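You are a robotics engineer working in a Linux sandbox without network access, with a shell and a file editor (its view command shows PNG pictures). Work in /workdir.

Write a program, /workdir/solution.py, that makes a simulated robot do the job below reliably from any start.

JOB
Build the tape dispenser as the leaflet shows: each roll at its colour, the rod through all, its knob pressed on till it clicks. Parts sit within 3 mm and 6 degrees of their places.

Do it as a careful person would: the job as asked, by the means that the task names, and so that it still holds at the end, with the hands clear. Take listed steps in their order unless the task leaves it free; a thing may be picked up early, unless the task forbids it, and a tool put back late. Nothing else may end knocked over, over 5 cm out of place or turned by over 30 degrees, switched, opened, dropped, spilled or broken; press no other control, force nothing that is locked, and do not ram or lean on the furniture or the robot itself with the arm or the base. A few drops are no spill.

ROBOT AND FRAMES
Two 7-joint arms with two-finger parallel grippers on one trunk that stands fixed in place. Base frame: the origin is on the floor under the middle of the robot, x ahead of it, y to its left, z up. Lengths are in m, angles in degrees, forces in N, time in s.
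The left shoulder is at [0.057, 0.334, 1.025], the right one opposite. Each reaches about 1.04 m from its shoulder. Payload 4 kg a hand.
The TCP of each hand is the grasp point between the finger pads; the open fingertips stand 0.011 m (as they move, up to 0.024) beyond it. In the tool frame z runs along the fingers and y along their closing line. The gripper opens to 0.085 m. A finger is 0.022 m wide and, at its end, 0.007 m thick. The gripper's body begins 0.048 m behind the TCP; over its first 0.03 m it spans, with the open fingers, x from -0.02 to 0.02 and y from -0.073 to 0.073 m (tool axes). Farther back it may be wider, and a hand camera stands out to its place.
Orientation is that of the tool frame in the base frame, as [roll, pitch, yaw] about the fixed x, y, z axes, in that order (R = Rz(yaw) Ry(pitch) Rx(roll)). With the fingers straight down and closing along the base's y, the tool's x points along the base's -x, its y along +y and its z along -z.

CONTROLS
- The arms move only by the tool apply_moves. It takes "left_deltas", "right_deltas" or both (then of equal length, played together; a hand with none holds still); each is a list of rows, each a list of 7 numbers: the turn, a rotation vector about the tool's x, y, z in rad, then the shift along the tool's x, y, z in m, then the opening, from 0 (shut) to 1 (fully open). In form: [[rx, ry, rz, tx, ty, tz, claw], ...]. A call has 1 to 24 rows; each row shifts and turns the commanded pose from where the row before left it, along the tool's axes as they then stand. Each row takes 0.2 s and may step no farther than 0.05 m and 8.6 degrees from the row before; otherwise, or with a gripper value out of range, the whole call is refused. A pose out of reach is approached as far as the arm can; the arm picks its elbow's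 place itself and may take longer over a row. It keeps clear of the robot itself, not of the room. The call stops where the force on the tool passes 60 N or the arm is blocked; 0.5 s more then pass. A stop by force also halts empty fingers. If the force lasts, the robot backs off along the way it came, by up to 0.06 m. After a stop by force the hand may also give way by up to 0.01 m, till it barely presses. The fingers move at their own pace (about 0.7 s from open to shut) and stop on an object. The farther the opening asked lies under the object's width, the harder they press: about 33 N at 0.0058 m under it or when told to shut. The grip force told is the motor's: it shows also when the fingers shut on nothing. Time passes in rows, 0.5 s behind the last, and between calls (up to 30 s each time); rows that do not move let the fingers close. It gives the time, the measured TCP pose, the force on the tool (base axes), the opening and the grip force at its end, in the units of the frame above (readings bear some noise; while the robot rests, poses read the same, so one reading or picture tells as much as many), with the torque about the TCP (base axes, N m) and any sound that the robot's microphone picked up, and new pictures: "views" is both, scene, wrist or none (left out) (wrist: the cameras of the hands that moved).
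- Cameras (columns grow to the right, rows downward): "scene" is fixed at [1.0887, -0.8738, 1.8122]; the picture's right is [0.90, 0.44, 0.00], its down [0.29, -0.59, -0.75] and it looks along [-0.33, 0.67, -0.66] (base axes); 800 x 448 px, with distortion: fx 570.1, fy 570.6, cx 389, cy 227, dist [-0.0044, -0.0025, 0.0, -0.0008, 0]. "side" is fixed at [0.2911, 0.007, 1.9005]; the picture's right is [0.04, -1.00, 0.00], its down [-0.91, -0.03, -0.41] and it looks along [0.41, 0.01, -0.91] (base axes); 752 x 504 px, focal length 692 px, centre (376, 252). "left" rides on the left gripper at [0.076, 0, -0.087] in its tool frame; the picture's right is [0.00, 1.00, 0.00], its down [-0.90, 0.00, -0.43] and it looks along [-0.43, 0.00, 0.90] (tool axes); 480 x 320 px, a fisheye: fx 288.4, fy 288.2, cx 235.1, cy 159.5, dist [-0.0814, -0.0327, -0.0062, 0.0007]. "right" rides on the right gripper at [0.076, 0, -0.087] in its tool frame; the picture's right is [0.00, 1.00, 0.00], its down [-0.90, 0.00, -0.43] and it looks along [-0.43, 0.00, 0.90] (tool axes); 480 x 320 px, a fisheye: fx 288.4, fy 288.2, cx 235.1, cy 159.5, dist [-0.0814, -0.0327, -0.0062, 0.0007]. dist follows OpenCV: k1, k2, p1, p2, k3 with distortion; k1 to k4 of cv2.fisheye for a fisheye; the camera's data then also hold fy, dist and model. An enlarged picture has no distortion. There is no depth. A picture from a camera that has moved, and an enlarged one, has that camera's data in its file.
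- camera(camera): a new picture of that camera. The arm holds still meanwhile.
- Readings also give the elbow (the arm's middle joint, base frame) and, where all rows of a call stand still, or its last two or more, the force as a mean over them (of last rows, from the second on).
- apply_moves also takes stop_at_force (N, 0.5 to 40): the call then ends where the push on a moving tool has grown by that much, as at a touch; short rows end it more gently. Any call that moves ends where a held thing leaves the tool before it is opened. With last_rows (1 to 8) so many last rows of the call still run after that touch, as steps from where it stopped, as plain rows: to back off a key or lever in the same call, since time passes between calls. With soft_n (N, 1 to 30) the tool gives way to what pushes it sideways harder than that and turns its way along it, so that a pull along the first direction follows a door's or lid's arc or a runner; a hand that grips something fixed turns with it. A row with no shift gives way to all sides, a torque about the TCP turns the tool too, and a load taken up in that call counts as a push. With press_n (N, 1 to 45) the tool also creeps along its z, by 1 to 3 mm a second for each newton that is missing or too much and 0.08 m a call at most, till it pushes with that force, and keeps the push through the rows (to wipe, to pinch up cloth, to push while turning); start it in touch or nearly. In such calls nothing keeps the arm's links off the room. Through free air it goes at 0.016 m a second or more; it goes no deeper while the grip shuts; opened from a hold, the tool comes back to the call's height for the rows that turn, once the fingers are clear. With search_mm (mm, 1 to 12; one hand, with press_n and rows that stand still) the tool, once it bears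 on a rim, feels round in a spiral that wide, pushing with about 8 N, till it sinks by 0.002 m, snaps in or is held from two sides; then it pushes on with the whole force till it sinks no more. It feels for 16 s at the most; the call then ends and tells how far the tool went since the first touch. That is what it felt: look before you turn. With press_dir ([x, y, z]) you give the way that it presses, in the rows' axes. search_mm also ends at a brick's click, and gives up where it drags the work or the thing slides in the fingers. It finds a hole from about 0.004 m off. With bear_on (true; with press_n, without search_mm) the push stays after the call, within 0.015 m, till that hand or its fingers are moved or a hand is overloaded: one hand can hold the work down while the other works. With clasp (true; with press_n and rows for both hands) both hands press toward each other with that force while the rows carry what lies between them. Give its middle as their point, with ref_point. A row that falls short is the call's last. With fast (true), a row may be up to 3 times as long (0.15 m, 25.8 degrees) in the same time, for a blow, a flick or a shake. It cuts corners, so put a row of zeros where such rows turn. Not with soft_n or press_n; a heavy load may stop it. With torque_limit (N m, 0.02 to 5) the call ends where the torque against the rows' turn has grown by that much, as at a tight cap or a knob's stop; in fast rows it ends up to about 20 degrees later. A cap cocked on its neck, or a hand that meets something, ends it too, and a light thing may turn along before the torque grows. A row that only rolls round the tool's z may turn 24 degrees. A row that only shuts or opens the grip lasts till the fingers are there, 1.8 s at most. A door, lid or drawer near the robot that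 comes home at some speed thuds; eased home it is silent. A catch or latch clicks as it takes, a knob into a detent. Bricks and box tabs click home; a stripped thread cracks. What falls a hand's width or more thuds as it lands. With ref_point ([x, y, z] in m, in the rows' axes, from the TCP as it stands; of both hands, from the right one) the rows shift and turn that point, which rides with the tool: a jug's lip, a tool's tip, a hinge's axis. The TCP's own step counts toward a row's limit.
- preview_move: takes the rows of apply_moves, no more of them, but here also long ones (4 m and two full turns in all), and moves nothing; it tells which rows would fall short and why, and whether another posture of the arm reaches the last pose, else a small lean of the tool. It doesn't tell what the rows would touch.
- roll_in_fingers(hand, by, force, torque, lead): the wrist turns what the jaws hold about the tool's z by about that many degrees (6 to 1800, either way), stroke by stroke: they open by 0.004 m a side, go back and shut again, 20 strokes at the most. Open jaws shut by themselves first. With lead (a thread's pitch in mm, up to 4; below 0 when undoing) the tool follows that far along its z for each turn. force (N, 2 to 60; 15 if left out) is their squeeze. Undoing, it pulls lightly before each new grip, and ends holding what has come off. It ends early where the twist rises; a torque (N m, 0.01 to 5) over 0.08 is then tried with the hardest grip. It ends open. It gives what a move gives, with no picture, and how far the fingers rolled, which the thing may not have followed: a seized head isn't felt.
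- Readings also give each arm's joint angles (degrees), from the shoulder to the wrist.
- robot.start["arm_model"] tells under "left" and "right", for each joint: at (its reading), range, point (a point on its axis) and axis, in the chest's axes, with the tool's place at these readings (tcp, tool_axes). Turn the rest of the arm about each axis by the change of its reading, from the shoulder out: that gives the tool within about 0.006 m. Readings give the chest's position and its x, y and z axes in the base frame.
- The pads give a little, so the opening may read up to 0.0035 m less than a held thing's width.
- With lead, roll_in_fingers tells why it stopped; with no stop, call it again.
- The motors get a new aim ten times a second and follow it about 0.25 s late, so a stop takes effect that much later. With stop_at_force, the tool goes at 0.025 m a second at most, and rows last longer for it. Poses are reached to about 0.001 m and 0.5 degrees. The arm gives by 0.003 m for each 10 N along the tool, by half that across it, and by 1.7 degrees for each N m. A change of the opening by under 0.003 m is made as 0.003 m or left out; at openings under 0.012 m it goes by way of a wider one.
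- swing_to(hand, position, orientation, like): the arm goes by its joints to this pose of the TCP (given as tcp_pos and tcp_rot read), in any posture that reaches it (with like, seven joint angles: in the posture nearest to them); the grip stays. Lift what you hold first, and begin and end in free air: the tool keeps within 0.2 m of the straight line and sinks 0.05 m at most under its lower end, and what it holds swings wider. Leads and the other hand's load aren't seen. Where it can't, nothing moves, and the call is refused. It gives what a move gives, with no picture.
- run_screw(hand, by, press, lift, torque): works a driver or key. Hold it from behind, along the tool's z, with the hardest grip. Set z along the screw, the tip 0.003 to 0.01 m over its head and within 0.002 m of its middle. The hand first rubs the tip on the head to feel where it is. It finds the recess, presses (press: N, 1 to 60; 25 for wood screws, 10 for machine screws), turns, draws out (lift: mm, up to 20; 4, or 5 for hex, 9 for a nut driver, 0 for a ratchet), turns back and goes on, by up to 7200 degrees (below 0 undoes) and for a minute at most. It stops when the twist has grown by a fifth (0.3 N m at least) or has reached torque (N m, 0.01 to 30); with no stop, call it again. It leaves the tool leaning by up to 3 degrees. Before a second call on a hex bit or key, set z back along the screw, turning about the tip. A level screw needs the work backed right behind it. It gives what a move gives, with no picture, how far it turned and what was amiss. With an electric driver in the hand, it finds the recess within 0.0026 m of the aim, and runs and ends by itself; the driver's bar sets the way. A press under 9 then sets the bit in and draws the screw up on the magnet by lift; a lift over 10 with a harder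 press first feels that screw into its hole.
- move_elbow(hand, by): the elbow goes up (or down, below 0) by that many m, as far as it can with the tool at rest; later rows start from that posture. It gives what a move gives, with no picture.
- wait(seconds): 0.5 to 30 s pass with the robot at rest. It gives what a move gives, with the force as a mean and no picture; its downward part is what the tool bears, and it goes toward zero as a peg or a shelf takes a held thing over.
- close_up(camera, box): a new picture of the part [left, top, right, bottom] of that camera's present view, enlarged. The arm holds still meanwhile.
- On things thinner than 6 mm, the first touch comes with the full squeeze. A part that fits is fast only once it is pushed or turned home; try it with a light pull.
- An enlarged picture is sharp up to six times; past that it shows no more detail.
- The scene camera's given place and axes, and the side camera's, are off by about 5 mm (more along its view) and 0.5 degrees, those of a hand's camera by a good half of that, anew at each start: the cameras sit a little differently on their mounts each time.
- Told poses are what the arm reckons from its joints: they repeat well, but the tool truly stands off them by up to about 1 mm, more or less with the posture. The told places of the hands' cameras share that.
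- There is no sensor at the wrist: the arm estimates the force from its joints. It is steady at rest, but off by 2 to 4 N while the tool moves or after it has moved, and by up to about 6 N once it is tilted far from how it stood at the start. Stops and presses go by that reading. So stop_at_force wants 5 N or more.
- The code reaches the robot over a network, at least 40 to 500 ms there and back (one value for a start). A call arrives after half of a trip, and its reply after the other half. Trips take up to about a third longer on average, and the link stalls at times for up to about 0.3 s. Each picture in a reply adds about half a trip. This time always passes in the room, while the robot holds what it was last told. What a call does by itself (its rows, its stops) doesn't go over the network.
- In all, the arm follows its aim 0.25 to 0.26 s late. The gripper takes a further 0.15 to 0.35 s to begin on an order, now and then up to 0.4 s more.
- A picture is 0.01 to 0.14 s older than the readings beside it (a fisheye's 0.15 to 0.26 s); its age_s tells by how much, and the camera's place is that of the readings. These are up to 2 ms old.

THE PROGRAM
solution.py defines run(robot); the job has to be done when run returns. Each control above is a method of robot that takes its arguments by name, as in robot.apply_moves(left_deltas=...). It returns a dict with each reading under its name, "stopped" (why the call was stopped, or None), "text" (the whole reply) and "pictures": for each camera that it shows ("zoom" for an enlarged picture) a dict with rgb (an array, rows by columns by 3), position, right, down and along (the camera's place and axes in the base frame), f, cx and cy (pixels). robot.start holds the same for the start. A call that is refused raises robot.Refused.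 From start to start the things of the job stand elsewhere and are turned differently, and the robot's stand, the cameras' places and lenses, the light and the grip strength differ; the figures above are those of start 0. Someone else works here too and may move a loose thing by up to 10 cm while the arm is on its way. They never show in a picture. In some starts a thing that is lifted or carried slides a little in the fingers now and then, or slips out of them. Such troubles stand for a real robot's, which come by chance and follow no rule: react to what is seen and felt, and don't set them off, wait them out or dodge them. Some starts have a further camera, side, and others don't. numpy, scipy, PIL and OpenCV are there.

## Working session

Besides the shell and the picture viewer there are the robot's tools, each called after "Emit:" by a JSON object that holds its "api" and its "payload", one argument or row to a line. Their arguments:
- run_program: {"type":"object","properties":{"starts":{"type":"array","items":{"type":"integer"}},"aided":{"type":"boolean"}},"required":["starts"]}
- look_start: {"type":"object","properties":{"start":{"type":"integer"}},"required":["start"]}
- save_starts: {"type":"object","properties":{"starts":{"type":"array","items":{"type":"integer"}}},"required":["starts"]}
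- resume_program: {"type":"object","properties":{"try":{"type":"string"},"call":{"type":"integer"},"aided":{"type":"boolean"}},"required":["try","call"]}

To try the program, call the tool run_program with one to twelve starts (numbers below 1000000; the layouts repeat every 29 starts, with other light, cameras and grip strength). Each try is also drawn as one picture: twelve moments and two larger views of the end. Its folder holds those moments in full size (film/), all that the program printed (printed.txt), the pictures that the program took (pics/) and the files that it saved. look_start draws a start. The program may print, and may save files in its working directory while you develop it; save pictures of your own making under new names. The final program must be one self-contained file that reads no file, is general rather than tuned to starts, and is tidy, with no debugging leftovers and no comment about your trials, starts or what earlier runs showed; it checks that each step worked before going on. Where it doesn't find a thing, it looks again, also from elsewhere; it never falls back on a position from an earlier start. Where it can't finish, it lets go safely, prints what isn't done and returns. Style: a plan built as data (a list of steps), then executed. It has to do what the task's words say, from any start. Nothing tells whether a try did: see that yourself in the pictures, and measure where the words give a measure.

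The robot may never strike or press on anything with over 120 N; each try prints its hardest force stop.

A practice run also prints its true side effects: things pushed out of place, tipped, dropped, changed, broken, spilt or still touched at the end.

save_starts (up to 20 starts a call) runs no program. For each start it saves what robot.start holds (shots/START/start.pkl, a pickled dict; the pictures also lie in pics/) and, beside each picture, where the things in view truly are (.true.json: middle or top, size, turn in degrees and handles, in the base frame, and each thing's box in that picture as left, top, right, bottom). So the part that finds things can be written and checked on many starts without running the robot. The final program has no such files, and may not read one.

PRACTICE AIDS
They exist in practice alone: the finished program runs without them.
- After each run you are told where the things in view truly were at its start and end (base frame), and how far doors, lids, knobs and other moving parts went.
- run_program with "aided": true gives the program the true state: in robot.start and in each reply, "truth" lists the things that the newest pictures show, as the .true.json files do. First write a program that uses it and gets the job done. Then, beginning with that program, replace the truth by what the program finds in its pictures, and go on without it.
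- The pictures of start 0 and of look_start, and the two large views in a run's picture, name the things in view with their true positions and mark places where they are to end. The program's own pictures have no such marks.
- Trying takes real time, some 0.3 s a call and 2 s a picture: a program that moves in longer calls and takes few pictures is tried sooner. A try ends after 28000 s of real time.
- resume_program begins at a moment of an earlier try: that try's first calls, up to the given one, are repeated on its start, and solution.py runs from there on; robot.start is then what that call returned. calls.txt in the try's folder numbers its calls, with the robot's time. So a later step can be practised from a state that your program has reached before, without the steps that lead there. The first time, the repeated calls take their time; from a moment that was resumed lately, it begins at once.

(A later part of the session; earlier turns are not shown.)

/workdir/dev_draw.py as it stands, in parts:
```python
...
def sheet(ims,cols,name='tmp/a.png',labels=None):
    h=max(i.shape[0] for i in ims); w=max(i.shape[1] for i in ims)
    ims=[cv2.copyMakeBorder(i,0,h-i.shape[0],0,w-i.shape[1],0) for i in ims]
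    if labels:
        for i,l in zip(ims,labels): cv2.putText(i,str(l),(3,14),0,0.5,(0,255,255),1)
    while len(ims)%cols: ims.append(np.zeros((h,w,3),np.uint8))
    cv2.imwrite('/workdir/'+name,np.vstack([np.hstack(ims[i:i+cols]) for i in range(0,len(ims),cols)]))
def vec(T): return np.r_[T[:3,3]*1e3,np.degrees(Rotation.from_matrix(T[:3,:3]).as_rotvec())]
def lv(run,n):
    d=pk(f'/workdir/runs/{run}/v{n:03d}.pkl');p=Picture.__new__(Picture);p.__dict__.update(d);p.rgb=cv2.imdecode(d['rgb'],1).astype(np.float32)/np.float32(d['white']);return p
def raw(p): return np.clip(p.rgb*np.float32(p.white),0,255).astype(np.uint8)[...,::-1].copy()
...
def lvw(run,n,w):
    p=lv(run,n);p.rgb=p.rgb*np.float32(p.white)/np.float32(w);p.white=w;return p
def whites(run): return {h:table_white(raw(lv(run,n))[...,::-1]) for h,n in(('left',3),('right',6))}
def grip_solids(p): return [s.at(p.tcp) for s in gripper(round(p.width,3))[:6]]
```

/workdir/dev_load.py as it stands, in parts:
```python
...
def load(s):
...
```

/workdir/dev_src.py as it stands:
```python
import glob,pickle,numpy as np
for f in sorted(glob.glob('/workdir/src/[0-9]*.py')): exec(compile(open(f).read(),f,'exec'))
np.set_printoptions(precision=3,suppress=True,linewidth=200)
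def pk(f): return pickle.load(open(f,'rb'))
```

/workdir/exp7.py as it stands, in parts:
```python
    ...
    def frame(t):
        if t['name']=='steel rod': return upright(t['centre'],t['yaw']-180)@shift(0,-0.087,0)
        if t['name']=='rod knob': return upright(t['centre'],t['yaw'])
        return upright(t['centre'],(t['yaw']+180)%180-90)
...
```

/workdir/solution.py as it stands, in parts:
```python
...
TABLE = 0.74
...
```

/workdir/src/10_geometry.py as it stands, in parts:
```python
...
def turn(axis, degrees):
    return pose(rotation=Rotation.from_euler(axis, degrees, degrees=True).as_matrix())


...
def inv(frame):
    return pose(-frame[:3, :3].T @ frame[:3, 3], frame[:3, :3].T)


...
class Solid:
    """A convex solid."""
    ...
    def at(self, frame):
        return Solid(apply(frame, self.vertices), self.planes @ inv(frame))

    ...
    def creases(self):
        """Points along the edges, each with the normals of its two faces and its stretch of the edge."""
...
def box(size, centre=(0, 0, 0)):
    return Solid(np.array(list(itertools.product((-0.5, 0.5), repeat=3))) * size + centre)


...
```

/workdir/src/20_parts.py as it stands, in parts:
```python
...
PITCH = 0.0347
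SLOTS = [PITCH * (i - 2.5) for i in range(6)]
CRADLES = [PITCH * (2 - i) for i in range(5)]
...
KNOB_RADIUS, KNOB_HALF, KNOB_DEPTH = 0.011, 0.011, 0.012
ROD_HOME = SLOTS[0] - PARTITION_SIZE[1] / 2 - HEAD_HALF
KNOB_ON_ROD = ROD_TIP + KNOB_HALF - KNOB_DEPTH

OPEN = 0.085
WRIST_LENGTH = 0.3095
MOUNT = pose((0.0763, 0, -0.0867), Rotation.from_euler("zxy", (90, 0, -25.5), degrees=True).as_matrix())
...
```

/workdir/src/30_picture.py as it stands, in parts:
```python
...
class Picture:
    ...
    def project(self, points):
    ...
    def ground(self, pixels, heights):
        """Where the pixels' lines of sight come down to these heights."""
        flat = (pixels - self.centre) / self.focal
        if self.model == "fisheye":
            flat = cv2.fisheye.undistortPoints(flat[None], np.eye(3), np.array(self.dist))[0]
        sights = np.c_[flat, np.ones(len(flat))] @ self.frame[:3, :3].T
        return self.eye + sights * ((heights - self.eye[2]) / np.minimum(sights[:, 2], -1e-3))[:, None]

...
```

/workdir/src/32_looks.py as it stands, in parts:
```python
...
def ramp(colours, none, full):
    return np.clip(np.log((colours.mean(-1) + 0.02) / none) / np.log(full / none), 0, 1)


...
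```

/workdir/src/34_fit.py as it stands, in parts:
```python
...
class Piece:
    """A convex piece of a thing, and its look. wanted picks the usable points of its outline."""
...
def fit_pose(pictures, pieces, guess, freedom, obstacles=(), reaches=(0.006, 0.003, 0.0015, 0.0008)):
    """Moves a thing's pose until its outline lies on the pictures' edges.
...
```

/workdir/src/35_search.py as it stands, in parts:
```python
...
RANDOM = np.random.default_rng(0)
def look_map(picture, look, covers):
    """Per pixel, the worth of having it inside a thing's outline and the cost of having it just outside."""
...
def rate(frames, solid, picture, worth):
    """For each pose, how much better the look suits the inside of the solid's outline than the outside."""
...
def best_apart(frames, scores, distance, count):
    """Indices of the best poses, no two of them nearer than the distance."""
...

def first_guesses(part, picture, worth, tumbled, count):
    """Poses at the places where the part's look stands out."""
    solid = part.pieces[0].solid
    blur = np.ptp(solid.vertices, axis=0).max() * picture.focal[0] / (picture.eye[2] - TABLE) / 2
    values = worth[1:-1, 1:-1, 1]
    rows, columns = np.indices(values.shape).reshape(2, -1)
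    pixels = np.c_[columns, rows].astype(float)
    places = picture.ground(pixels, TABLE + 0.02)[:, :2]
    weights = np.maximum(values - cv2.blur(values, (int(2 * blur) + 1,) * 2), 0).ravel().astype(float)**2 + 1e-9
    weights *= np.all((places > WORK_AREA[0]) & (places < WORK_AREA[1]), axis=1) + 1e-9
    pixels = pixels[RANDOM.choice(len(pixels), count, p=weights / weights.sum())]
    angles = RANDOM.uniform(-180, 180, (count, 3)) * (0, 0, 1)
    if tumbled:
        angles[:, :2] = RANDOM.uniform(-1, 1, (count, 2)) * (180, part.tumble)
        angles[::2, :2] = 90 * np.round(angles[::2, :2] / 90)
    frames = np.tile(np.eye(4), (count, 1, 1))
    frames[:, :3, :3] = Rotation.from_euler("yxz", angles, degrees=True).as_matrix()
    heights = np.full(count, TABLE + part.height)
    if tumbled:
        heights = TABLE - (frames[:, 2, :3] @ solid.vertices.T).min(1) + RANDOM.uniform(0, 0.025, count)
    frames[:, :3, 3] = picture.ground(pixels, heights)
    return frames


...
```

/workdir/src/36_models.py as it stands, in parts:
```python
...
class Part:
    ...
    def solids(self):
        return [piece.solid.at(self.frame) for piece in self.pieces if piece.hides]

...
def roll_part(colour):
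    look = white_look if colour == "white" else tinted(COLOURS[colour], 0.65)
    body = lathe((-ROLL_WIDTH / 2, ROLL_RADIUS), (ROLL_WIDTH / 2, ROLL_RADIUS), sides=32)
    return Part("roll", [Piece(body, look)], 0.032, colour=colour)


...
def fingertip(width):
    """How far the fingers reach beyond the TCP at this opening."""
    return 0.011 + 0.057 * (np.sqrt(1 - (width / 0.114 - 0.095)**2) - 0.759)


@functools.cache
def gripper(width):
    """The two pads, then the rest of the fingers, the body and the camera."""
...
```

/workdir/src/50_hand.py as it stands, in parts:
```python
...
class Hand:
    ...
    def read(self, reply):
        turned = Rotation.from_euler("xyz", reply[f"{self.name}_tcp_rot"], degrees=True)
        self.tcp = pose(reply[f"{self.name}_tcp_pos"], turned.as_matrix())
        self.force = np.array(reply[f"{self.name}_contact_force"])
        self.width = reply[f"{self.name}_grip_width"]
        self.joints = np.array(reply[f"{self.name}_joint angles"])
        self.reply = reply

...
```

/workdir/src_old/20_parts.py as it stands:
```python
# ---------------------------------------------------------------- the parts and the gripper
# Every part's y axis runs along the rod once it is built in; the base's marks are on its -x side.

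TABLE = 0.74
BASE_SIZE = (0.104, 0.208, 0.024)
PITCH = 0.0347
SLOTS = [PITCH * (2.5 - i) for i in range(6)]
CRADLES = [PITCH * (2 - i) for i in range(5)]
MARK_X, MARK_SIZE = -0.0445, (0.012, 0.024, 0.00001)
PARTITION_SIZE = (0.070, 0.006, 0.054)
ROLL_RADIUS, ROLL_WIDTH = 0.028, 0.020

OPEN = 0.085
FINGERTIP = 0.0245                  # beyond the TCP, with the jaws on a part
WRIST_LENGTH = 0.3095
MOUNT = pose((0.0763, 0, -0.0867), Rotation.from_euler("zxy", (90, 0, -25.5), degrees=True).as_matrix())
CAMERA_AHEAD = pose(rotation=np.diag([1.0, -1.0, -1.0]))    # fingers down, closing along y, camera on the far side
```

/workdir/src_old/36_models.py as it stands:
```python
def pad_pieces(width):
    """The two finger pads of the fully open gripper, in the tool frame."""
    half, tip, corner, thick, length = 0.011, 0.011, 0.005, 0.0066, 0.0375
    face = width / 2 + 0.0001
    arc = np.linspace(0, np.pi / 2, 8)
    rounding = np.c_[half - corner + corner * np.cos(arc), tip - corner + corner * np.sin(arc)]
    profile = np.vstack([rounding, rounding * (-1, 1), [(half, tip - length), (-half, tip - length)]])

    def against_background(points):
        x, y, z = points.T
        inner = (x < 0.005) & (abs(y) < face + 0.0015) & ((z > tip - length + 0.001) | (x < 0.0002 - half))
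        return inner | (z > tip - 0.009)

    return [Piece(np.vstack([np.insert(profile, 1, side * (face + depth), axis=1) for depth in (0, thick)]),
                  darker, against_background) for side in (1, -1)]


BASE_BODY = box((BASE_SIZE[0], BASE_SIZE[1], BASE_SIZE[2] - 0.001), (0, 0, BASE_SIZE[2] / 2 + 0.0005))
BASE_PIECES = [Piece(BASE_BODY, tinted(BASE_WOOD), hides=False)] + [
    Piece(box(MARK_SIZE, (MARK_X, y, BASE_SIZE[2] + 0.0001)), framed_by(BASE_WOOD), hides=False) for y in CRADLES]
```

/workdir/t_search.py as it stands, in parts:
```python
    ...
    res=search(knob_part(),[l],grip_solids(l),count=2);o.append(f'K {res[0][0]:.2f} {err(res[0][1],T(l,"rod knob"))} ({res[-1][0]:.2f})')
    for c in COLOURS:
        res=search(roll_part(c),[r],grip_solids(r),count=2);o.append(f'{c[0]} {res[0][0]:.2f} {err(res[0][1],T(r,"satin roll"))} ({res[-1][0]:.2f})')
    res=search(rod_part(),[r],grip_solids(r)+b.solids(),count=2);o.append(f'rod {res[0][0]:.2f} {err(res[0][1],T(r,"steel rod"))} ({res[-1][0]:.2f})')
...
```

```bash
cd /workdir; cat exp7.py; cat show.py dev_load.py
```

```text
def lean(p): return turn('y',-p)
def run(robot):
    robot=Spy(robot)
    L,R=Hand(robot,'left'),Hand(robot,'right')
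    home={h:pose((0.6,0.3*h.side,1.0))@lean(25)@CAMERA_AHEAD for h in(L,R)}
    W={}
    def see(*names):
        W.update({n:truth(n) for n in {t['name'] for t in TRUTH[0]}})
    def scene(tag):
        robot.camera(camera='scene');see()
        s=tr('dispenser base','partition tray','satin roll tray','steel rod','rod knob')
        if s!=W.get('s'): log('SCENE',tag,s)
        W['s']=s
    for h in(L,R):
        h.swing(home[h]);h.move(home[h]);log('calib',h.calibrate(),vec(inv(MOUNT)@h.mount));h.look()
    scene('start');log('LOOSE',tr('partition','satin roll'))
    B=None
    def base(h):
        nonlocal B
        b=W['dispenser base'][0];B=upright(np.array(b['centre'])-[0,0,0.012],b['yaw']+90)
        p=h.look(apply(B,BASE_BODY));see();b=W['dispenser base'][0];B=upright(np.array(b['centre'])-[0,0,0.012],b['yaw']+90)
        f=fit_pose([p],BASE_PIECES,B,(0.003,0.003,0.002,0,0,1));log('base',vec(inv(B)@f.frame),f.share);B=f.frame
    def pick_pitch(h,fn,lo=20):
        for p in range(lo,60,5):
            if max(h.stretch(T) for T in fn(p))<0.69: break
        return p
    def near(name,c): return min(W[name],key=lambda t:np.linalg.norm(np.array(t['centre'])-c))
    def frame(t):
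        if t['name']=='steel rod': return upright(t['centre'],t['yaw']-180)@shift(0,-0.087,0)
        if t['name']=='rod knob': return upright(t['centre'],t['yaw'])
        return upright(t['centre'],(t['yaw']+180)%180-90)
    def pick(h,choose,G,op,size,lift=0.09):
        h.opening=op
        for k in range(3):
            P=frame(choose());h.move(shift(z=0.06)@P@G);h.look();scene('hover');h.look(apply(P,box(size)))
            if gap(P,frame(choose()))[0]<0.002: break
            log('EVENT moved at hover',vec(P),vec(frame(choose())))
        name=choose()['name']
        h.move(P@G,0.02,touch=8);scene('down');t=near(name,P[:3,3]+(P[:3,1]*0.087 if name=='steel rod' else 0))
        if gap(P,frame(t))[0]>0.002: log('EVENT moved at grasp',vec(P),t)
        h.grip(0);h.move(shift(z=lift)@P@G,0.025);h.look(apply(shift(z=lift)@P,box(size)));inhand(h,G,name,'lifted')
    def inhand(h,G,name,tag):
        scene(tag);H=h.tcp@inv(G);t=near(name,H[:3,3]+(H[:3,1]*0.087 if name=='steel rod' else 0));d=(inv(H)@frame(t))[:3,3]*1e3
        log('EVENT slid' if np.linalg.norm(d)>2.5 or h.width<0.004 else 'held',tag,name,d,t['yaw'],t['tilt'],h.width)
        if h.width<0.004: h.look();log('DROPPED',tr(name));raise Trouble('dropped')
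    def loose(name):
        b=W['dispenser base'][0];Bi=inv(upright(b['centre'],b['yaw']+90))
        return sorted([t for t in W[name] if (abs(apply(Bi,t['centre']))[:2]>(0.05,0.104)).any()],key=lambda t:t['centre'][1])
    def S(y,z):
        return B@shift(0,y,z)
    b=W['dispenser base'][0];B=upright(np.array(b['centre'])-[0,0,0.012],b['yaw']+90)
    try:
        for y in SLOTS[::-1]:
            G=lambda p:shift(0.005,0,0.005)@lean(p)@CAMERA_AHEAD@shift(z=-FINGERTIP)
            p=pick_pitch(L,lambda p:[frame(loose('partition')[0])@G(p),S(y,0.11)@G(p)])
            pick(L,lambda:loose('partition')[0],G(p),0.024,(0.08,0.06,0.06))
            L.move(S(y,0.122)@shift(-0.05)@G(p));inhand(L,G(p),'partition','carried');base(L)
            L.move(S(y,0.057)@G(p),0.02);inhand(L,G(p),'partition','over');L.look(apply(S(y,0.057),box((0.09,0.06,0.06))))
            L.move(S(y,0.0345)@G(p),0.005,touch=6)
            L.grip(0.016);L.move(shift(z=0.07)@L.aim,0.025);L.look();scene('placed');t=near('partition',S(y,0.035)[:3,3]);log('PLACED',vec(inv(S(y,0.035))@frame(t)),t['tilt'])
        L.move(home[L]);L.look();R.look()
        left=list('rbgwy')
        for c,y in zip('wrygb',CRADLES):
            G=lambda p:shift(0.004,0,0.0215+0.006*np.sin(np.radians(p))+0.005*(1-np.cos(np.radians(p)))-0.002)@lean(p)@CAMERA_AHEAD@shift(z=-FINGERTIP)
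            ch=lambda:loose('satin roll')[::-1][left.index(c)]
            p=pick_pitch(R,lambda p:[frame(ch())@G(p),S(y,0.11)@G(p)])
            pick(R,ch,G(p),0.036,(0.08,0.06,0.06));left.remove(c)
            R.move(S(y,0.125)@shift(-0.05)@G(p));inhand(R,G(p),'satin roll','carried');base(R)
            R.move(S(y,0.10)@G(p),0.02);R.move(S(y,0.044)@G(p),0.005,touch=6);log('depth',vec(inv(B)@R.tcp@inv(G(p))))
            R.grip(0.027);R.move(shift(z=0.07)@R.aim,0.025);R.look();scene('placed');t=near('satin roll',S(y,0.042)[:3,3]);log('PLACED',vec(inv(S(y,0.042))@frame(t)),t['tilt'])
        R.move(B@shift(-0.08,-0.03,0.15)@lean(25)@CAMERA_AHEAD);base(R);R.move(home[R]);R.look()
        G=shift(0,-0.0145,0)@turn('z',-90)@lean(-30)@CAMERA_AHEAD@shift(z=0.006-FINGERTIP)
        GK=shift(0,0.004,-0.0022)@turn('z',90)@lean(-15)@CAMERA_AHEAD@shift(z=-FINGERTIP)
        pick(R,lambda:W['steel rod'][0],G,0.036,(0.04,0.06,0.04),0.05)
        A=lambda y,p:S(SLOTS[-1]-0.003+y,0.0467)@lean(p)
        p=pick_pitch(R,lambda p:[A(0,p)@G,A(0.205,p)@GK@shift(0,0,0)][:1],0);pk=pick_pitch(L,lambda p:[A(0.205,p)@GK],0);log('roll',p,pk)
        L.opening=OPEN;L.move(B@shift(-0.08,0.03,0.15)@lean(25)@CAMERA_AHEAD)
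        R.move(shift(z=0.02)@A(-0.22,p)@G,0.02);R.move(A(-0.209,p)@G,0.02);inhand(R,G,'steel rod','aim');R.look(apply(A(-0.204,p),box((0.04,0.04,0.04),(0,0.19,0))))
        base(L)
        for y in (-0.18,-0.09,-0.0005): R.move(A(y,p)@G,0.005,touch=6);inhand(R,G,'steel rod',y)
        base(L);L.move(home[L]);L.look()
        pick(L,lambda:W['rod knob'][0],GK,0.036,(0.04,0.04,0.04),0.08)
        SK=lambda y:A(0.205+y,pk)@GK
        L.move(shift(z=0.03)@SK(0.02),0.02);L.move(SK(0.02),0.02);inhand(L,GK,'rod knob','aim');L.look(apply(A(0.205,pk),box((0.04,0.06,0.04))))
        L.move(SK(-0.0125),0.003,settle=2);inhand(L,GK,'rod knob','on')
        ax=B[:3,1]
        def both(dl,dr,n):
            a=L.rows(shift(*(dl*ax))@L.aim,count=n)+L.still(1);b=R.rows(shift(*(dr*ax))@R.aim,count=n)+R.still(1)
            r=robot.apply_moves(left_deltas=a,right_deltas=b)
            for h in(L,R): h.read(r);h.aim=h.tcp.copy()
        L.grip(0.032);R.grip(0.032);both(0.025,-0.025,3);L.grip(0);R.grip(0);both(-0.005,0.004,2);scene('behind')
        for f in (6,12,18,24,32,40):
            r=robot.apply_moves(left_deltas=L.still(8),right_deltas=R.still(8),clasp=True,press_n=f)
            if 'snap' in str(r.get('heard')): log('SNAP',f);break
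        for h in(L,R): h.read(r);h.aim=h.tcp.copy()
        scene('pressed');both(0.04,-0.04,8);scene('free')
        L.opening=R.opening=OPEN
        for h in(L,R): h.move(shift(z=0.1)@h.aim)
        R.move(home[R]);L.move(B@shift(-0.08,0,0.15)@lean(25)@CAMERA_AHEAD);base(L);L.move(home[L]);scene('end');log(tr('partition','satin roll'))
    except Exception as e:
        import traceback;log('FAIL',traceback.format_exc()[-300:])
import sys
from dev_draw import *
run=sys.argv[1];cols=int(sys.argv[2]);ns=[int(x) for x in sys.argv[3:]]
sheet([raw(lv(run,n)) for n in ns],cols,labels=ns)
import pickle, json, glob, numpy as np
def load(s):
    d=pickle.load(open(f'/workdir/shots/{s}/start.pkl','rb'))
    th={}
    best=None
    for f in glob.glob(f'/workdir/shots/{s}/pics/*.true.json'):
        t=json.load(open(f))['things']
        for x in t:
            th[(x['name'],tuple(x['centre']))]=x
    return d,list(th.values())
```

```bash
cd /workdir; python -c "
from dev_draw import *
sheet([raw(lv(f'013_start{s}',n)) for s in (1,3,7) for n in (3,6)],2,labels=['1L','1R','3L','3R','7L','7R'])"; ls runs; ls runs/013_start2 | head -100 | tr '\n' ' '; grep -c . runs/013_start2/log.txt
```

```text
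003_start0
004_start0
005_start0
006_start1
006_start10
006_start2
006_start22
006_start4
006_start7
007_start0
008_start0
009_start0
010_start0
011_start0
012_start0
013_start1
013_start2
013_start3
013_start4
013_start5
013_start6
013_start7
013_start8
calls.txt film film.png log.txt pics printed.txt solution.py v001.pkl v002.pkl v003.pkl v004.pkl v005.pkl v006.pkl v007.pkl v008.pkl v009.pkl v010.pkl v011.pkl v012.pkl v013.pkl v014.pkl v015.pkl v016.pkl v017.pkl v018.pkl v019.pkl v020.pkl v021.pkl v022.pkl v023.pkl v024.pkl v025.pkl v026.pkl v027.pkl v028.pkl v029.pkl v030.pkl v031.pkl v032.pkl v033.pkl v034.pkl v035.pkl v036.pkl v037.pkl v038.pkl v039.pkl v040.pkl v041.pkl v042.pkl v043.pkl v044.pkl v045.pkl v046.pkl v047.pkl v048.pkl v049.pkl v050.pkl v051.pkl v052.pkl v053.pkl v054.pkl v055.pkl v056.pkl v057.pkl v058.pkl v059.pkl v060.pkl v061.pkl v062.pkl v063.pkl v064.pkl v065.pkl v066.pkl v067.pkl v068.pkl v069.pkl v070.pkl v071.pkl v072.pkl v073.pkl v074.pkl v075.pkl v076.pkl v077.pkl v078.pkl v079.pkl v080.pkl v081.pkl v082.pkl v083.pkl 348
```

View /workdir/tmp/a.png

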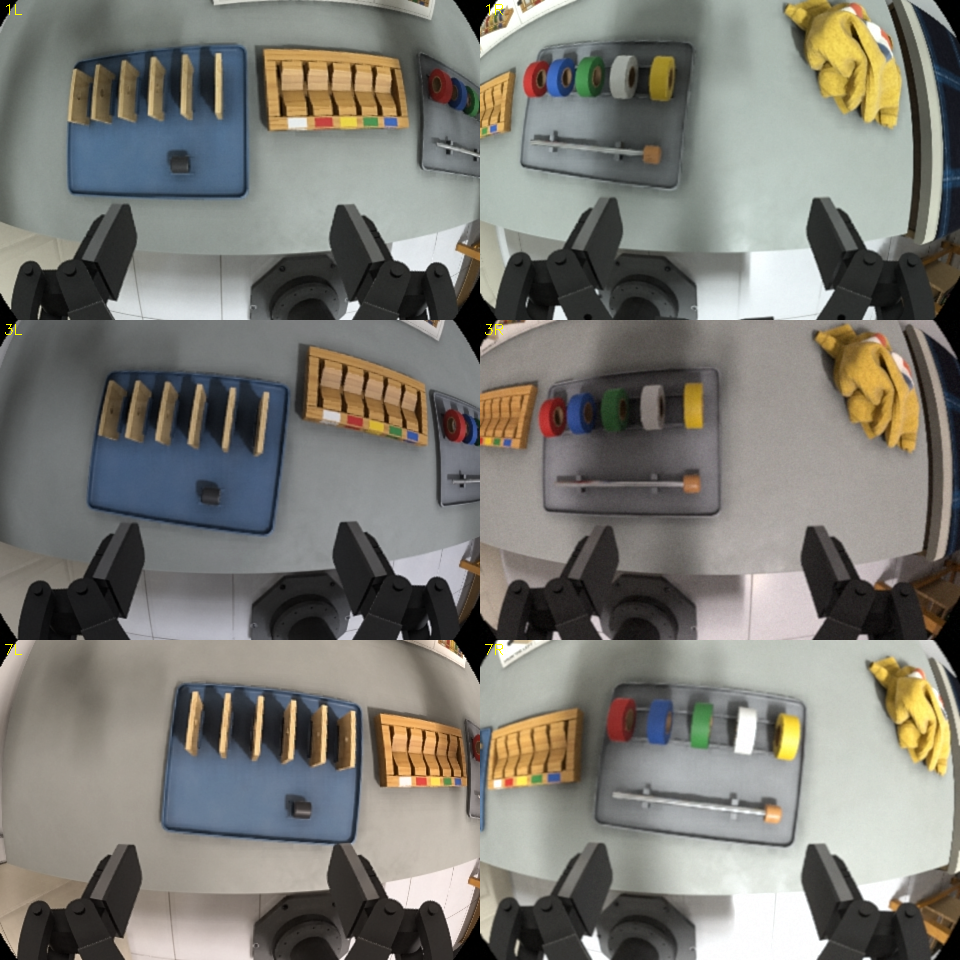

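View /workdir/start0/pics/000_scene.png

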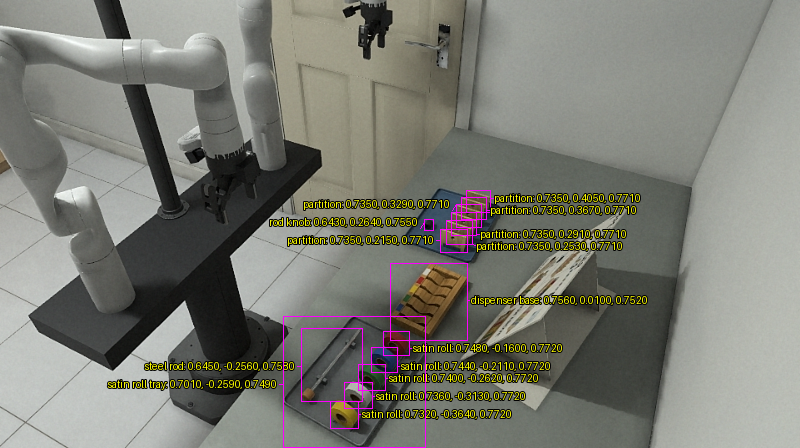

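```bash
cd /workdir; python - <<'E'
from dev_load import *
import os
rows=[]
for s in sorted(int(x) for x in os.listdir('shots')):
    d,th=load(s)
    g=lambda n:[t for t in th if t['name']==n]
    b=g('dispenser base');P=g('partition');R=g('satin roll');k=g('rod knob');r=g('steel rod')
    f=lambda L:' '.join(f"{t['centre'][0]:.2f},{t['centre'][1]:.2f}" for t in L)
    P.sort(key=lambda t:t['centre'][1]);R.sort(key=lambda t:t['centre'][1])
    print(s,'B',f(b),round(b[0]['yaw']+90) if b else '','P',f(P[:1]+P[-1:]),'R',f(R[:1]+R[-1:]),'K',f(k),'rod',f(r))
E
grep -v "^  #[0-9]* t" runs/013_start2/log.txt | grep -n "pic\|PLACED\|held\|slid\|base" | awk '{printf "%s | ", substr($0,index($0,":")+1,34)}' | cut -c1-200
```

```text
0 B 0.76,0.01 -4 P 0.73,0.21 0.73,0.41 R 0.73,-0.36 0.75,-0.16 K 0.64,0.26 rod 0.65,-0.26
1 B 0.72,0.15 3 P 0.71,0.32 0.71,0.51 R 0.73,-0.24 0.75,-0.03 K 0.62,0.36 rod 0.64,-0.13
2 B 0.78,0.10 5 P 0.69,0.27 0.70,0.46 R 0.74,-0.28 0.71,-0.08 K 0.61,0.32 rod 0.63,-0.20
3 B 0.74,0.10 -7 P 0.69,0.27 0.72,0.46 R 0.72,-0.28 0.72,-0.07 K 0.61,0.33 rod 0.62,-0.18
4 B 0.77,-0.01 10 P 0.73,0.17 0.73,0.35 R 0.72,-0.40 0.76,-0.20 K 0.64,0.21 rod 0.65,-0.28
5 B 0.77,-0.00 13 P 0.73,0.17 0.74,0.36 R 0.72,-0.38 0.70,-0.18 K 0.64,0.22 rod 0.62,-0.29
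6 B 0.78,0.04 -5 P 0.76,0.21 0.77,0.40 R 0.74,-0.35 0.77,-0.14 K 0.67,0.27 rod 0.66,-0.23
7 B 0.70,-0.01 2 P 0.70,0.16 0.72,0.35 R 0.71,-0.39 0.73,-0.19 K 0.61,0.22 rod 0.62,-0.28
8 B 0.75,0.10 1 P 0.73,0.26 0.73,0.45 R 0.74,-0.29 0.69,-0.09 K 0.64,0.31 rod 0.62,-0.22
9 B 0.72,0.15 5 P 0.73,0.32 0.73,0.51 R 0.74,-0.23 0.71,-0.03 K 0.64,0.36 rod 0.64,-0.15
10 B 0.74,0.09 -8 P 0.72,0.27 0.72,0.46 R 0.74,-0.29 0.73,-0.09 K 0.63,0.32 rod 0.64,-0.19
11 B 0.72,0.10 9 P 0.72,0.26 0.73,0.45 R 0.71,-0.28 0.73,-0.07 K 0.63,0.31 rod 0.62,-0.17
12 B 0.74,0.11 4 P 0.73,0.27 0.73,0.46 R 0.75,-0.28 0.72,-0.08 K 0.64,0.31 rod 0.64,-0.20
13 B 0.71,-0.01 4 P 0.73,0.17 0.73,0.35 R 0.74,-0.39 0.72,-0.19 K 0.64,0.21 rod 0.63,-0.30
14 B 0.74,0.07 -8 P 0.71,0.25 0.70,0.44 R 0.70,-0.30 0.70,-0.09 K 0.61,0.30 rod 0.60,-0.20
15 B 0.72,0.07 9 P 0.72,0.27 0.67,0.46 R 0.74,-0.29 0.73,-0.09 K 0.62,0.29 rod 0.64,-0.19
16 B 0.76,0.08 2 P 0.72,0.26 0.71,0.45 R 0.74,-0.29 0.69,-0.09 K 0.62,0.30 rod 0.62,-0.22
17 B 0.72,-0.00 -11 P 0.69,0.17 0.71,0.36 R 0.70,-0.38 0.72,-0.18 K 0.61,0.23 rod 0.62,-0.27
18 B 0.70,0.10 10 P 0.73,0.26 0.74,0.45 R 0.72,-0.28 0.73,-0.07 K 0.64,0.31 rod 0.63,-0.17
19 B 0.72,0.11 -1 P 0.73,0.27 0.73,0.46 R 0.71,-0.30 0.70,-0.09 K 0.64,0.31 rod 0.61,-0.20
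20 B 0.72,0.10 5 P 0.72,0.27 0.73,0.46 R 0.74,-0.29 0.73,-0.09 K 0.64,0.32 rod 0.64,-0.19
21 B 0.72,0.09 16 P 0.72,0.26 0.72,0.45 R 0.74,-0.29 0.71,-0.09 K 0.63,0.31 rod 0.63,-0.20
22 B 0.71,0.19 -21 P 0.73,0.36 0.73,0.56 R 0.71,-0.19 0.71,0.02 K 0.64,0.41 rod 0.61,-0.09
23 B 0.72,0.08 8 P 0.74,0.27 0.70,0.46 R 0.76,-0.29 0.70,-0.09 K 0.64,0.30 rod 0.64,-0.22
24 B 0.71,0.04 0 P 0.70,0.22 0.72,0.41 R 0.70,-0.34 0.71,-0.14 K 0.61,0.28 rod 0.61,-0.24
25 B 0.70,0.18 5 P 0.67,0.37 0.72,0.56 R 0.72,-0.20 0.73,0.01 K 0.59,0.44 rod 0.63,-0.09
26 B 0.75,0.01 3 P 0.72,0.16 0.72,0.35 R 0.71,-0.38 0.70,-0.17 K 0.63,0.21 rod 0.61,-0.28
27 B 0.74,0.10 3 P 0.73,0.27 0.73,0.46 R 0.74,-0.29 0.72,-0.08 K 0.64,0.31 rod 0.63,-0.20
28 B 0.76,0.09 -12 P 0.73,0.26 0.72,0.45 R 0.72,-0.28 0.73,-0.08 K 0.64,0.31 rod 0.63,-0.17
  #4 pic v001 left |   #5 pic v002 left |   #6 pic v003 left |   #10 pic v004 right |   #11 pic v005 right |   #12 pic v006 right | SCENE start  base[775, 95, 752]y-8 |   #15 pic v007 left |   #17 pic
```

```bash
cd /workdir; python show.py 013_start2 3 7 8 9 10 11 12 45 46 47 48 49 50; python -c "
import cv2;i=cv2.imread('tmp/a.png');print(i.shape);cv2.imwrite('tmp/a.png',cv2.resize(i,None,fx=1100/i.shape[1],fy=1100/i.shape[1],interpolation=cv2.INTER_AREA))"
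```

```text
(1920, 1440, 3)
```

View /workdir/tmp/a.png

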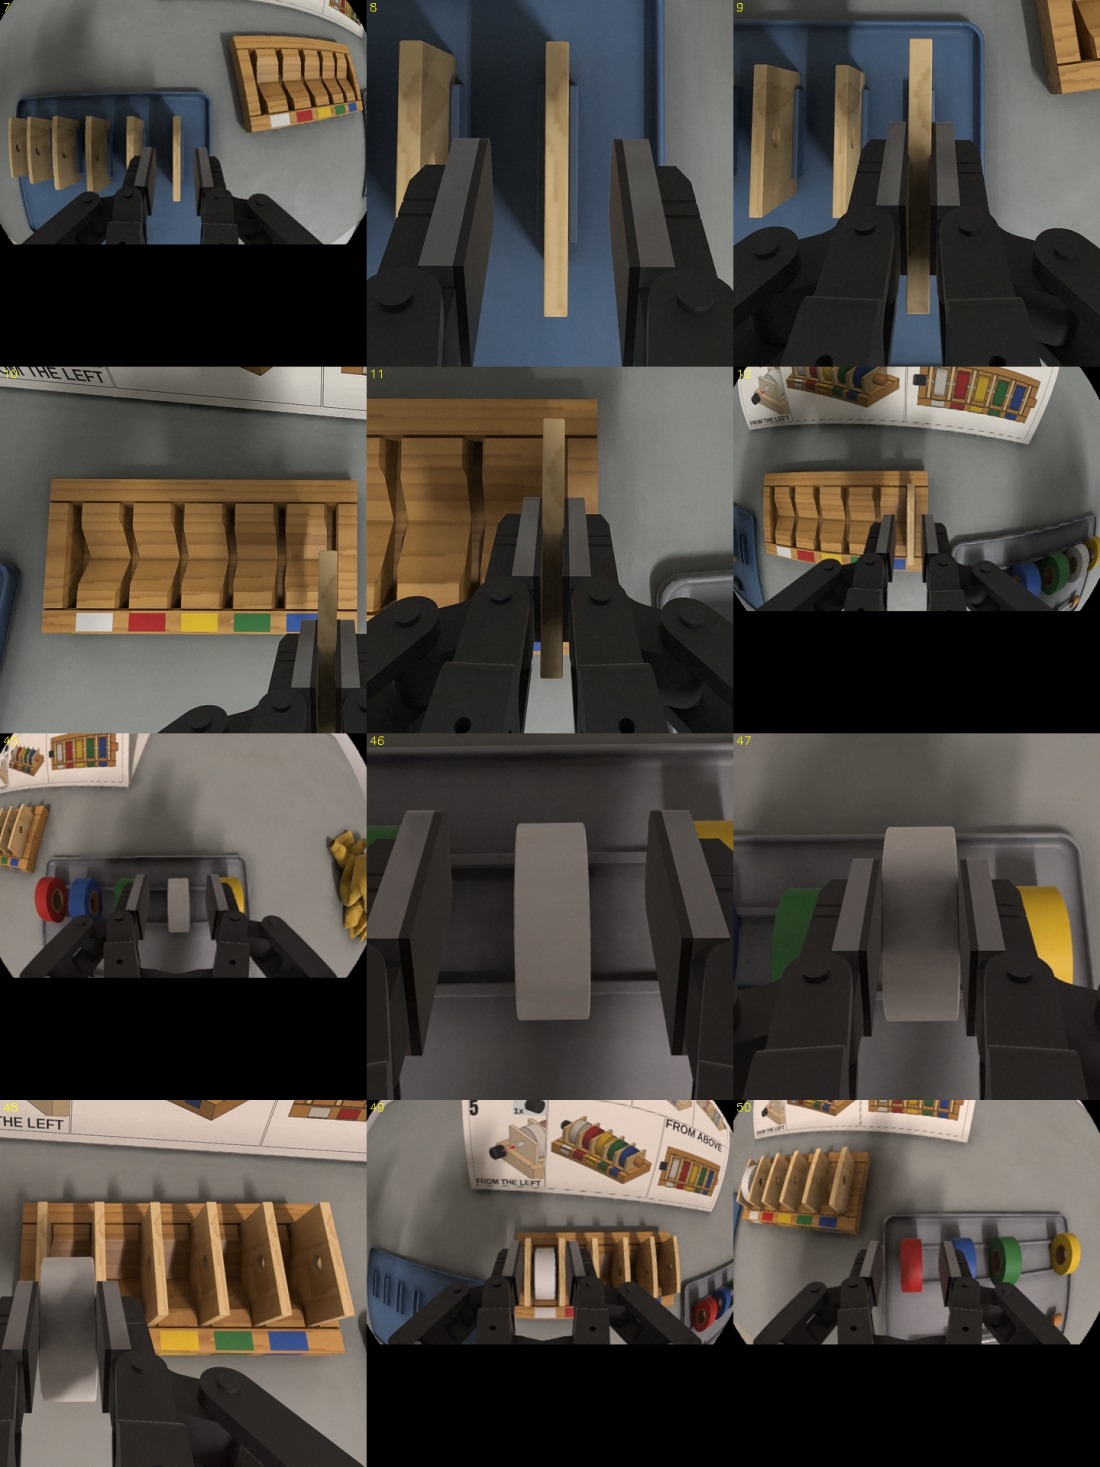

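```bash
cd /workdir; python - <<'E'
s=open('src/35_search.py').read()
a=s.index('def first_guesses')
s=s[:a]+'''def first_guesses(part, picture, worth, region, tumbled):
    """Poses at those places in the region where the part's look stands out."""
    solid, count = part.pieces[0].solid, 16000 if tumbled else 5000
    blur = np.ptp(solid.vertices, axis=0).max() * picture.focal[0] / (picture.eye[2] - TABLE) / 2
    values = worth[1:-1, 1:-1, 1]
    rows, columns = np.indices(values.shape).reshape(2, -1)
    pixels = np.c_[columns, rows].astype(float)
    weights = np.maximum(values - cv2.blur(values, (int(2 * blur) + 1,) * 2), 0).ravel().astype(float)**2 + 1e-9
    weights *= region(picture.ground(pixels, TABLE + 0.025)) + 1e-9
    pixels = pixels[RANDOM.choice(len(pixels), count, p=weights / weights.sum())]
    angles = RANDOM.uniform(-180, 180, (count, 3)) * (0, 0, 1)
    if tumbled:
        angles[:, :2] = RANDOM.uniform(-1, 1, (count, 2)) * (180, part.tumble)
        angles[::2, :2] = 90 * np.round(angles[::2, :2] / 90)
    frames = np.tile(np.eye(4), (count, 1, 1))
    frames[:, :3, :3] = Rotation.from_euler("yxz", angles, degrees=True).as_matrix()
    heights = np.full(count, TABLE + part.height)
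    if tumbled:
        heights = TABLE - (frames[:, 2, :3] @ solid.vertices.T).min(1) + np.minimum(RANDOM.exponential(0.015, count), 0.065)
    frames[:, :3, 3] = picture.ground(pixels, heights)
    return frames


def anywhere(points):
    return np.all((points[:, :2] > WORK_AREA[0]) & (points[:, :2] < WORK_AREA[1]), axis=1)


def around(frames, radius):
    centres = np.array([frame[:2, 3] for frame in frames])
    return lambda points: np.linalg.norm(points[:, None, :2] - centres, axis=2).min(1) < radius


def search(part, pictures, covers, region=anywhere, tumbled=False, count=1):
    """The likeliest poses of the part with their scores, best first. Unless tumbled, it stands as it was laid out."""
    maps = [(piece.solid, picture, look_map(picture, piece.look, covers))
            for piece in part.pieces if piece.hides for picture in pictures]
    corners = np.vstack([solid.vertices for solid, _, _ in maps])

    def scored(frames, maps=maps):
        sunk = np.maximum(TABLE - frames[:, 2, 3] - (frames[:, 2, :3] @ corners.T).min(1), 0)
        return np.mean([rate(frames, *entry) for entry in maps], axis=0) - 30 * sunk - ~region(frames[:, :3, 3])

    def best_of(trials):
        scores = scored(trials.reshape(-1, 4, 4)).reshape(trials.shape[:2])
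        return trials[np.arange(len(trials)), scores.argmax(1)], scores.max(1)

    frames = first_guesses(part, *maps[0][1:], region, tumbled)
    frames = frames[best_apart(frames, scored(frames, maps[:len(pictures)]), 0.004 if tumbled else 0.007, 24 + 6 * count)]
    spins = np.array([turn("z", yaw) for yaw in np.arange(0, 360, np.degrees(0.006 / abs(corners).max()))])
    trials = spins @ frames[:, None]
    trials[..., 3] = frames[:, None, :, 3]
    frames, scores = best_of(trials)
    freedom = np.ones(6) if tumbled else np.array([1, 1, 0, 0, 0, 1])
    for size in np.geomspace(0.009, 0.0005, 20 if tumbled else 10):
        shape = (len(frames), 24, 6)
        steps = RANDOM.normal(size=shape) * RANDOM.integers(0, 2, shape) * size * freedom
        steps[:, 0] = 0
        moves = np.tile(np.eye(4), shape[:2] + (1, 1))
        moves[..., :3, 3] = steps[..., :3]
        spin = Rotation.from_rotvec(steps[..., 3:].reshape(-1, 3) / abs(corners).max())
        moves[..., :3, :3] = spin.as_matrix().reshape(shape[:2] + (3, 3))
        frames, scores = best_of(frames[:, None] @ moves)
    return [(scores[i], frames[i]) for i in best_apart(frames, scores, 0.025, count)]


'''
open('src/35_search.py','w').write(s)
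s=open('t_search.py').read()
s=s.replace('''    for c in COLOURS:
        res=search(roll_part(c),[r],grip_solids(r),count=2);''','''    rolls=[]
    for c in list(COLOURS)[::-1]:
        p=roll_part(c);res=search(p,[r],grip_solids(r)+b.solids()+[x for q in rolls for x in q.solids()],around([q.frame for q in rolls],0.065) if c=='white' else anywhere,count=2);p.frame=res[0][1];rolls.append(p);''')
open('t_search.py','w').write(s)
E
python t_search.py
```

```text
1 6s base 0.67 3.0/-0 (0.55) | P 0.82:4.4/2 0.81:4.7/-1 0.79:3.0/2 0.77:2.4/0 0.76:3.0/-0 0.73:6.8/1 0.45:27.8/89 | K 0.74 2.8/88 (0.43) | b 0.72 0.6/0 (0.72) | g 0.75 0.3/2 (0.75) | y 0.76 3.1/2 (0.42) | r 0.71 1.3/0 (0.32) | w 0.33 2.6/6 (0.29) | rod 0.55 2.0/72 (0.34)
2 6s base 0.68 3.3/0 (0.60) | P 0.83:4.1/-1 0.81:2.9/1 0.78:3.0/0 0.77:2.7/0 0.76:1.4/-1 0.76:3.7/0 0.36:33.6/88 | K 0.72 3.0/-86 (0.55) | b 0.71 0.8/-0 (0.00) | g 0.71 1.2/-3 (0.71) | y 0.84 0.8/1 (0.45) | r 0.74 0.7/-1 (0.26) | w 0.40 1.7/2 (0.30) | rod 0.54 0.8/1 (0.33)
3 6s base 0.72 1.4/0 (0.57) | P 0.86:5.0/-2 0.84:4.2/-1 0.82:2.3/-0 0.81:2.9/-0 0.79:1.8/-1 0.77:0.3/0 0.37:31.8/88 | K 0.68 2.1/87 (0.56) | b 0.72 2.4/-4 (0.72) | g 0.71 1.9/-1 (0.71) | y 0.84 1.5/2 (0.45) | r 0.71 2.3/0 (0.35) | w 0.34 0.7/1 (0.30) | rod 0.55 2.0/-1 (0.31)
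4 6s base 0.67 1.3/-1 (0.62) | P 0.87:2.1/1 0.83:0.9/-1 0.81:0.5/-1 0.80:1.5/1 0.78:1.7/-0 0.76:3.1/1 0.27:39.5/-33 | K 0.60 0.9/89 (0.57) | b 0.70 1.9/2 (0.33) | g 0.91 1.1/2 (0.03) | y 0.73 0.8/-5 (0.40) | r 0.69 0.7/-3 (0.69) | w 0.64 1.8/-0 (0.29) | rod 0.55 1.0/1 (0.30)
5 6s base 0.67 10.2/5 (0.53) | P 0.87:1.6/1 0.82:3.5/0 0.82:1.8/-1 0.81:1.5/-1 0.80:2.5/-1 0.77:0.4/-1 0.36:174.7/-76 | K 0.65 2.2/-11 (0.57) | b 0.74 2.8/4 (0.34) | g 0.91 2.0/1 (0.91) | y 0.75 2.0/-4 (0.44) | r 0.71 2.6/-1 (0.71) | w 0.57 2.7/-3 (0.26) | rod 0.57 2.6/2 (0.39)
6 6s base 0.68 2.9/0 (0.62) | P 0.84:3.8/1 0.83:3.7/-1 0.83:3.5/1 0.80:1.1/-3 0.79:3.5/1 0.76:1.7/-1 | K 0.67 0.9/1 (0.55) | b 0.67 0.9/-4 (0.33) | g 0.76 2.5/4 (0.76) | y 0.79 0.5/-4 (0.33) | r 0.73 0.5/1 (0.73) | w 0.63 0.7/1 (0.26) | rod 0.54 0.5/-0 (0.28)
7 6s base 0.66 9.3/4 (0.62) | P 0.81:2.0/2 0.78:1.8/-0 0.76:1.4/2 0.76:2.4/-1 0.76:2.3/-1 0.74:0.3/-1 0.41:168.4/-84 | K 0.58 1.9/-11 (0.50) | b 0.68 4.6/6 (0.34) | g 0.88 1.7/3 (0.30) | y 0.58 0.5/0 (0.37) | r 0.67 2.4/1 (0.67) | w 0.59 0.8/0 (0.29) | rod 0.53 1.6/-63 (0.39)
8 5s base 0.70 2.9/0 (0.58) | P 0.83:4.4/0 0.80:4.4/2 0.80:3.6/1 0.78:2.6/-0 0.77:2.8/0 0.74:1.3/-2 | K 0.70 2.2/88 (0.52) | b 0.68 0.9/-4 (0.30) | g 0.71 0.4/-1 (0.71) | y 0.82 1.1/-3 (0.45) | r 0.73 0.5/-1 (0.04) | w 0.43 1.9/4 (0.26) | rod 0.54 0.3/-0 (0.37)
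```

```bash
cd /workdir; python - <<'E'
s=open('src/36_models.py').read()
a=s.index('@functools.cache\ndef gripper')
s=s[:a]+'''def pad_dip(degrees):
    """How far a leaning pad's rounded corner lies under the middle of its tip."""
    return 0.006 * np.sin(np.radians(abs(degrees))) + 0.005 * (1 - np.cos(np.radians(degrees)))


def pad(face, tip):
    arc = np.linspace(0, np.pi / 2, 6)
    corner = np.c_[0.006 + 0.005 * np.cos(arc), tip - 0.005 + 0.005 * np.sin(arc)]
    profile = np.vstack([corner, corner * (-1, 1), [(0.011, tip - PAD_LENGTH), (-0.011, tip - PAD_LENGTH)]])
    return Solid(np.vstack([np.insert(profile, 1, face + np.sign(face) * depth, axis=1) for depth in (0, 0.0066)]))


@functools.cache
def gripper(millimetres):
    """At this opening: the two pads, then the rest of the fingers, the body and the camera."""
    tip, half = fingertip(millimetres / 1000), millimetres / 2000 + 0.0001
    back = [(0.008, half + 0.006, tip - 0.017), (0.008, half + 0.012, tip - 0.017),
            (0.008, half + 0.006, tip - 0.04), (0.008, half + 0.017, tip - 0.04)]
    links = [(0.0135, half + 0.001, tip - 0.039), (0.0135, half + 0.017, tip - 0.039), (0.0135, half + 0.032, tip - 0.046),
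             (0.02, half / 4 + 0.004, -0.05), (0.02, 0.062 + half / 4, -0.05), (0.0135, 0.062 + half / 4, -0.035)]
    return ([pad(side * half, tip) for side in (1, -1)]
            + [Solid(np.vstack([np.array(corners) * (x, side, 1) for x in (1, -1)]))
               for corners in (back, links) for side in (1, -1)]
            + [box((0.04, 0.124 + half / 2, 0.03), (0, 0, -0.064)), box((0.084, 0.094, 0.14), (0, 0, -0.148)),
               box((0.06, 0.06, 0.05), (0.072, 0, -0.105))])


def gripper_at(tool, width):
    return [solid.at(tool) for solid in gripper(round(width * 1000))]


def pad_pieces(width):
    """The outlines of the fully open pads, where they stand against the background."""
    face, tip = width / 2 + 0.0001, 0.011

    def against_background(points):
        x, y, z = points.T
        inner = (x < 0.005) & (abs(y) < face + 0.0015) & ((z > tip - PAD_LENGTH + 0.001) | (x < -0.0108))
        return inner | (z > tip - 0.009)

    return [Piece(pad(side * face, tip), lambda colours: ramp(colours, 1.3, 0.25), wanted=against_background)
            for side in (1, -1)]


'''
open('src/36_models.py','w').write(s)
s=open('src/20_parts.py').read()
s=s.replace("OPEN = 0.085\n","OPEN, PAD_LENGTH = 0.085, 0.0375\n").replace("SLOTS = [PITCH * (i - 2.5) for i in range(6)]","SLOTS = [PITCH * (2.5 - i) for i in range(6)]       # from left to right").replace("ROD_HOME = SLOTS[0]","ROD_HOME = SLOTS[-1]")
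open('src/20_parts.py','w').write(s)
s=open('dev_draw.py').read()
s=s.replace("[s.at(p.tcp) for s in gripper(round(p.width,3))[:6]]","gripper_at(p.tcp,p.width)[:6]")
open('dev_draw.py','w').write(s)
E
cat > t1.py <<'E'
from dev_draw import *
ims=[]
for n in (3,7,9,47):
    p=lv('013_start2',n);img=np.clip(raw(p).astype(float)*2.2,0,255).astype(np.uint8)
    for s in grip_solids(p):
        px=p.project(np.vstack([s.vertices,s.creases[0]]));cv2.polylines(img,[cv2.convexHull(np.int32(np.clip(px,-2000,2000).round()))],True,(0,255,0),1)
    ims.append(img)
sheet(ims,2)
for s in range(1,9):
    run=f'013_start{s}';W=whites(run)
    for h,ns in(('left',(1,2)),('right',(4,5))):
        ps=[lvw(run,n,W[h]) for n in ns];old=inv(ps[0].tcp)@lv(run,ns[1]+1).frame
        fit=fit_pose(ps,pad_pieces(ps[0].width),ps[0].tcp,(0.004,0.004,0.004,0.4,0.4,0.4),(),(0.008,0.007,0.004,0.002,0.001,0.0005,0.0003))
        new=inv(fit.frame)@ps[0].tcp@MOUNT
        print(s,h[0],round(fit.share,2),vec(inv(MOUNT)@new).round(1),'d',vec(inv(old)@new).round(2))
E
python t1.py
```

```text
1 l 0.93 [ 0.3  0.5  5.9  0.   0.2 -0.1] d [ 0.03  0.01 -0.01  0.01 -0.01  0.  ]
1 r 0.84 [ 0.   2.3 -1.2  0.   0.  -0.1] d [-0.14 -0.11  0.03 -0.06  0.05 -0.03]
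2 l 0.82 [ 2.2 -2.7 -2.3 -0.1  0.1 -0.4] d [-0.06 -0.05 -0.   -0.03  0.02 -0.02]
2 r 0.81 [ 1.2  1.8 -8.1  0.3  0.   0.1] d [ 0.05  0.14 -0.05  0.07 -0.02  0.01]
3 l 0.95 [-2.6  0.5  2.4 -0.1  0.4  0.1] d [-0.01  0.   -0.    0.    0.   -0.  ]
3 r 0.81 [ 2.3 -1.3 -1.8  0.1  0.2  0.1] d [-0.11 -0.07  0.01 -0.04  0.04 -0.02]
4 l 0.92 [ 2.   1.7  6.7 -0.  -0.  -0.2] d [-0.02  0.01 -0.01  0.    0.01 -0.  ]
4 r 0.84 [-0.3 -3.2  1.1 -0.5 -0.3  0. ] d [-0.1  -0.08  0.02 -0.05  0.04 -0.02]
5 l 0.89 [ 1.5 -1.4 -0.8  0.1  0.1  0.3] d [ 0.02 -0.03  0.01 -0.01 -0.01  0.  ]
5 r 0.86 [-1.  -0.4 -0.3 -0.   0.  -0. ] d [-0.27 -0.4   0.1  -0.2   0.11 -0.02]
6 l 0.91 [ 1.1  2.7  6.   0.1 -0.3  0.1] d [ 0.   -0.02 -0.   -0.01 -0.   -0.  ]
6 r 0.81 [ 2.   0.1  0.8 -0.  -0.2  0.1] d [ 0.02  0.07 -0.02  0.03 -0.01 -0.  ]
7 l 0.92 [ 0.3 -0.8  1.  -0.2  0.   0.1] d [ 0.15 -0.05  0.01 -0.04 -0.05  0.05]
7 r 0.86 [ 4.1  0.8  3.4  0.2 -0.1 -0. ] d [-0.12 -0.11  0.03 -0.07  0.04 -0.03]
8 l 0.88 [ 2.5 -1.7  2.9 -0.1  0.  -0.1] d [ 0.04 -0.03  0.   -0.01 -0.01  0.01]
8 r 0.81 [ 0.9  2.2  0.5 -0.2 -0.   0.1] d [ 0.03  0.02 -0.    0.01 -0.01  0.  ]
```

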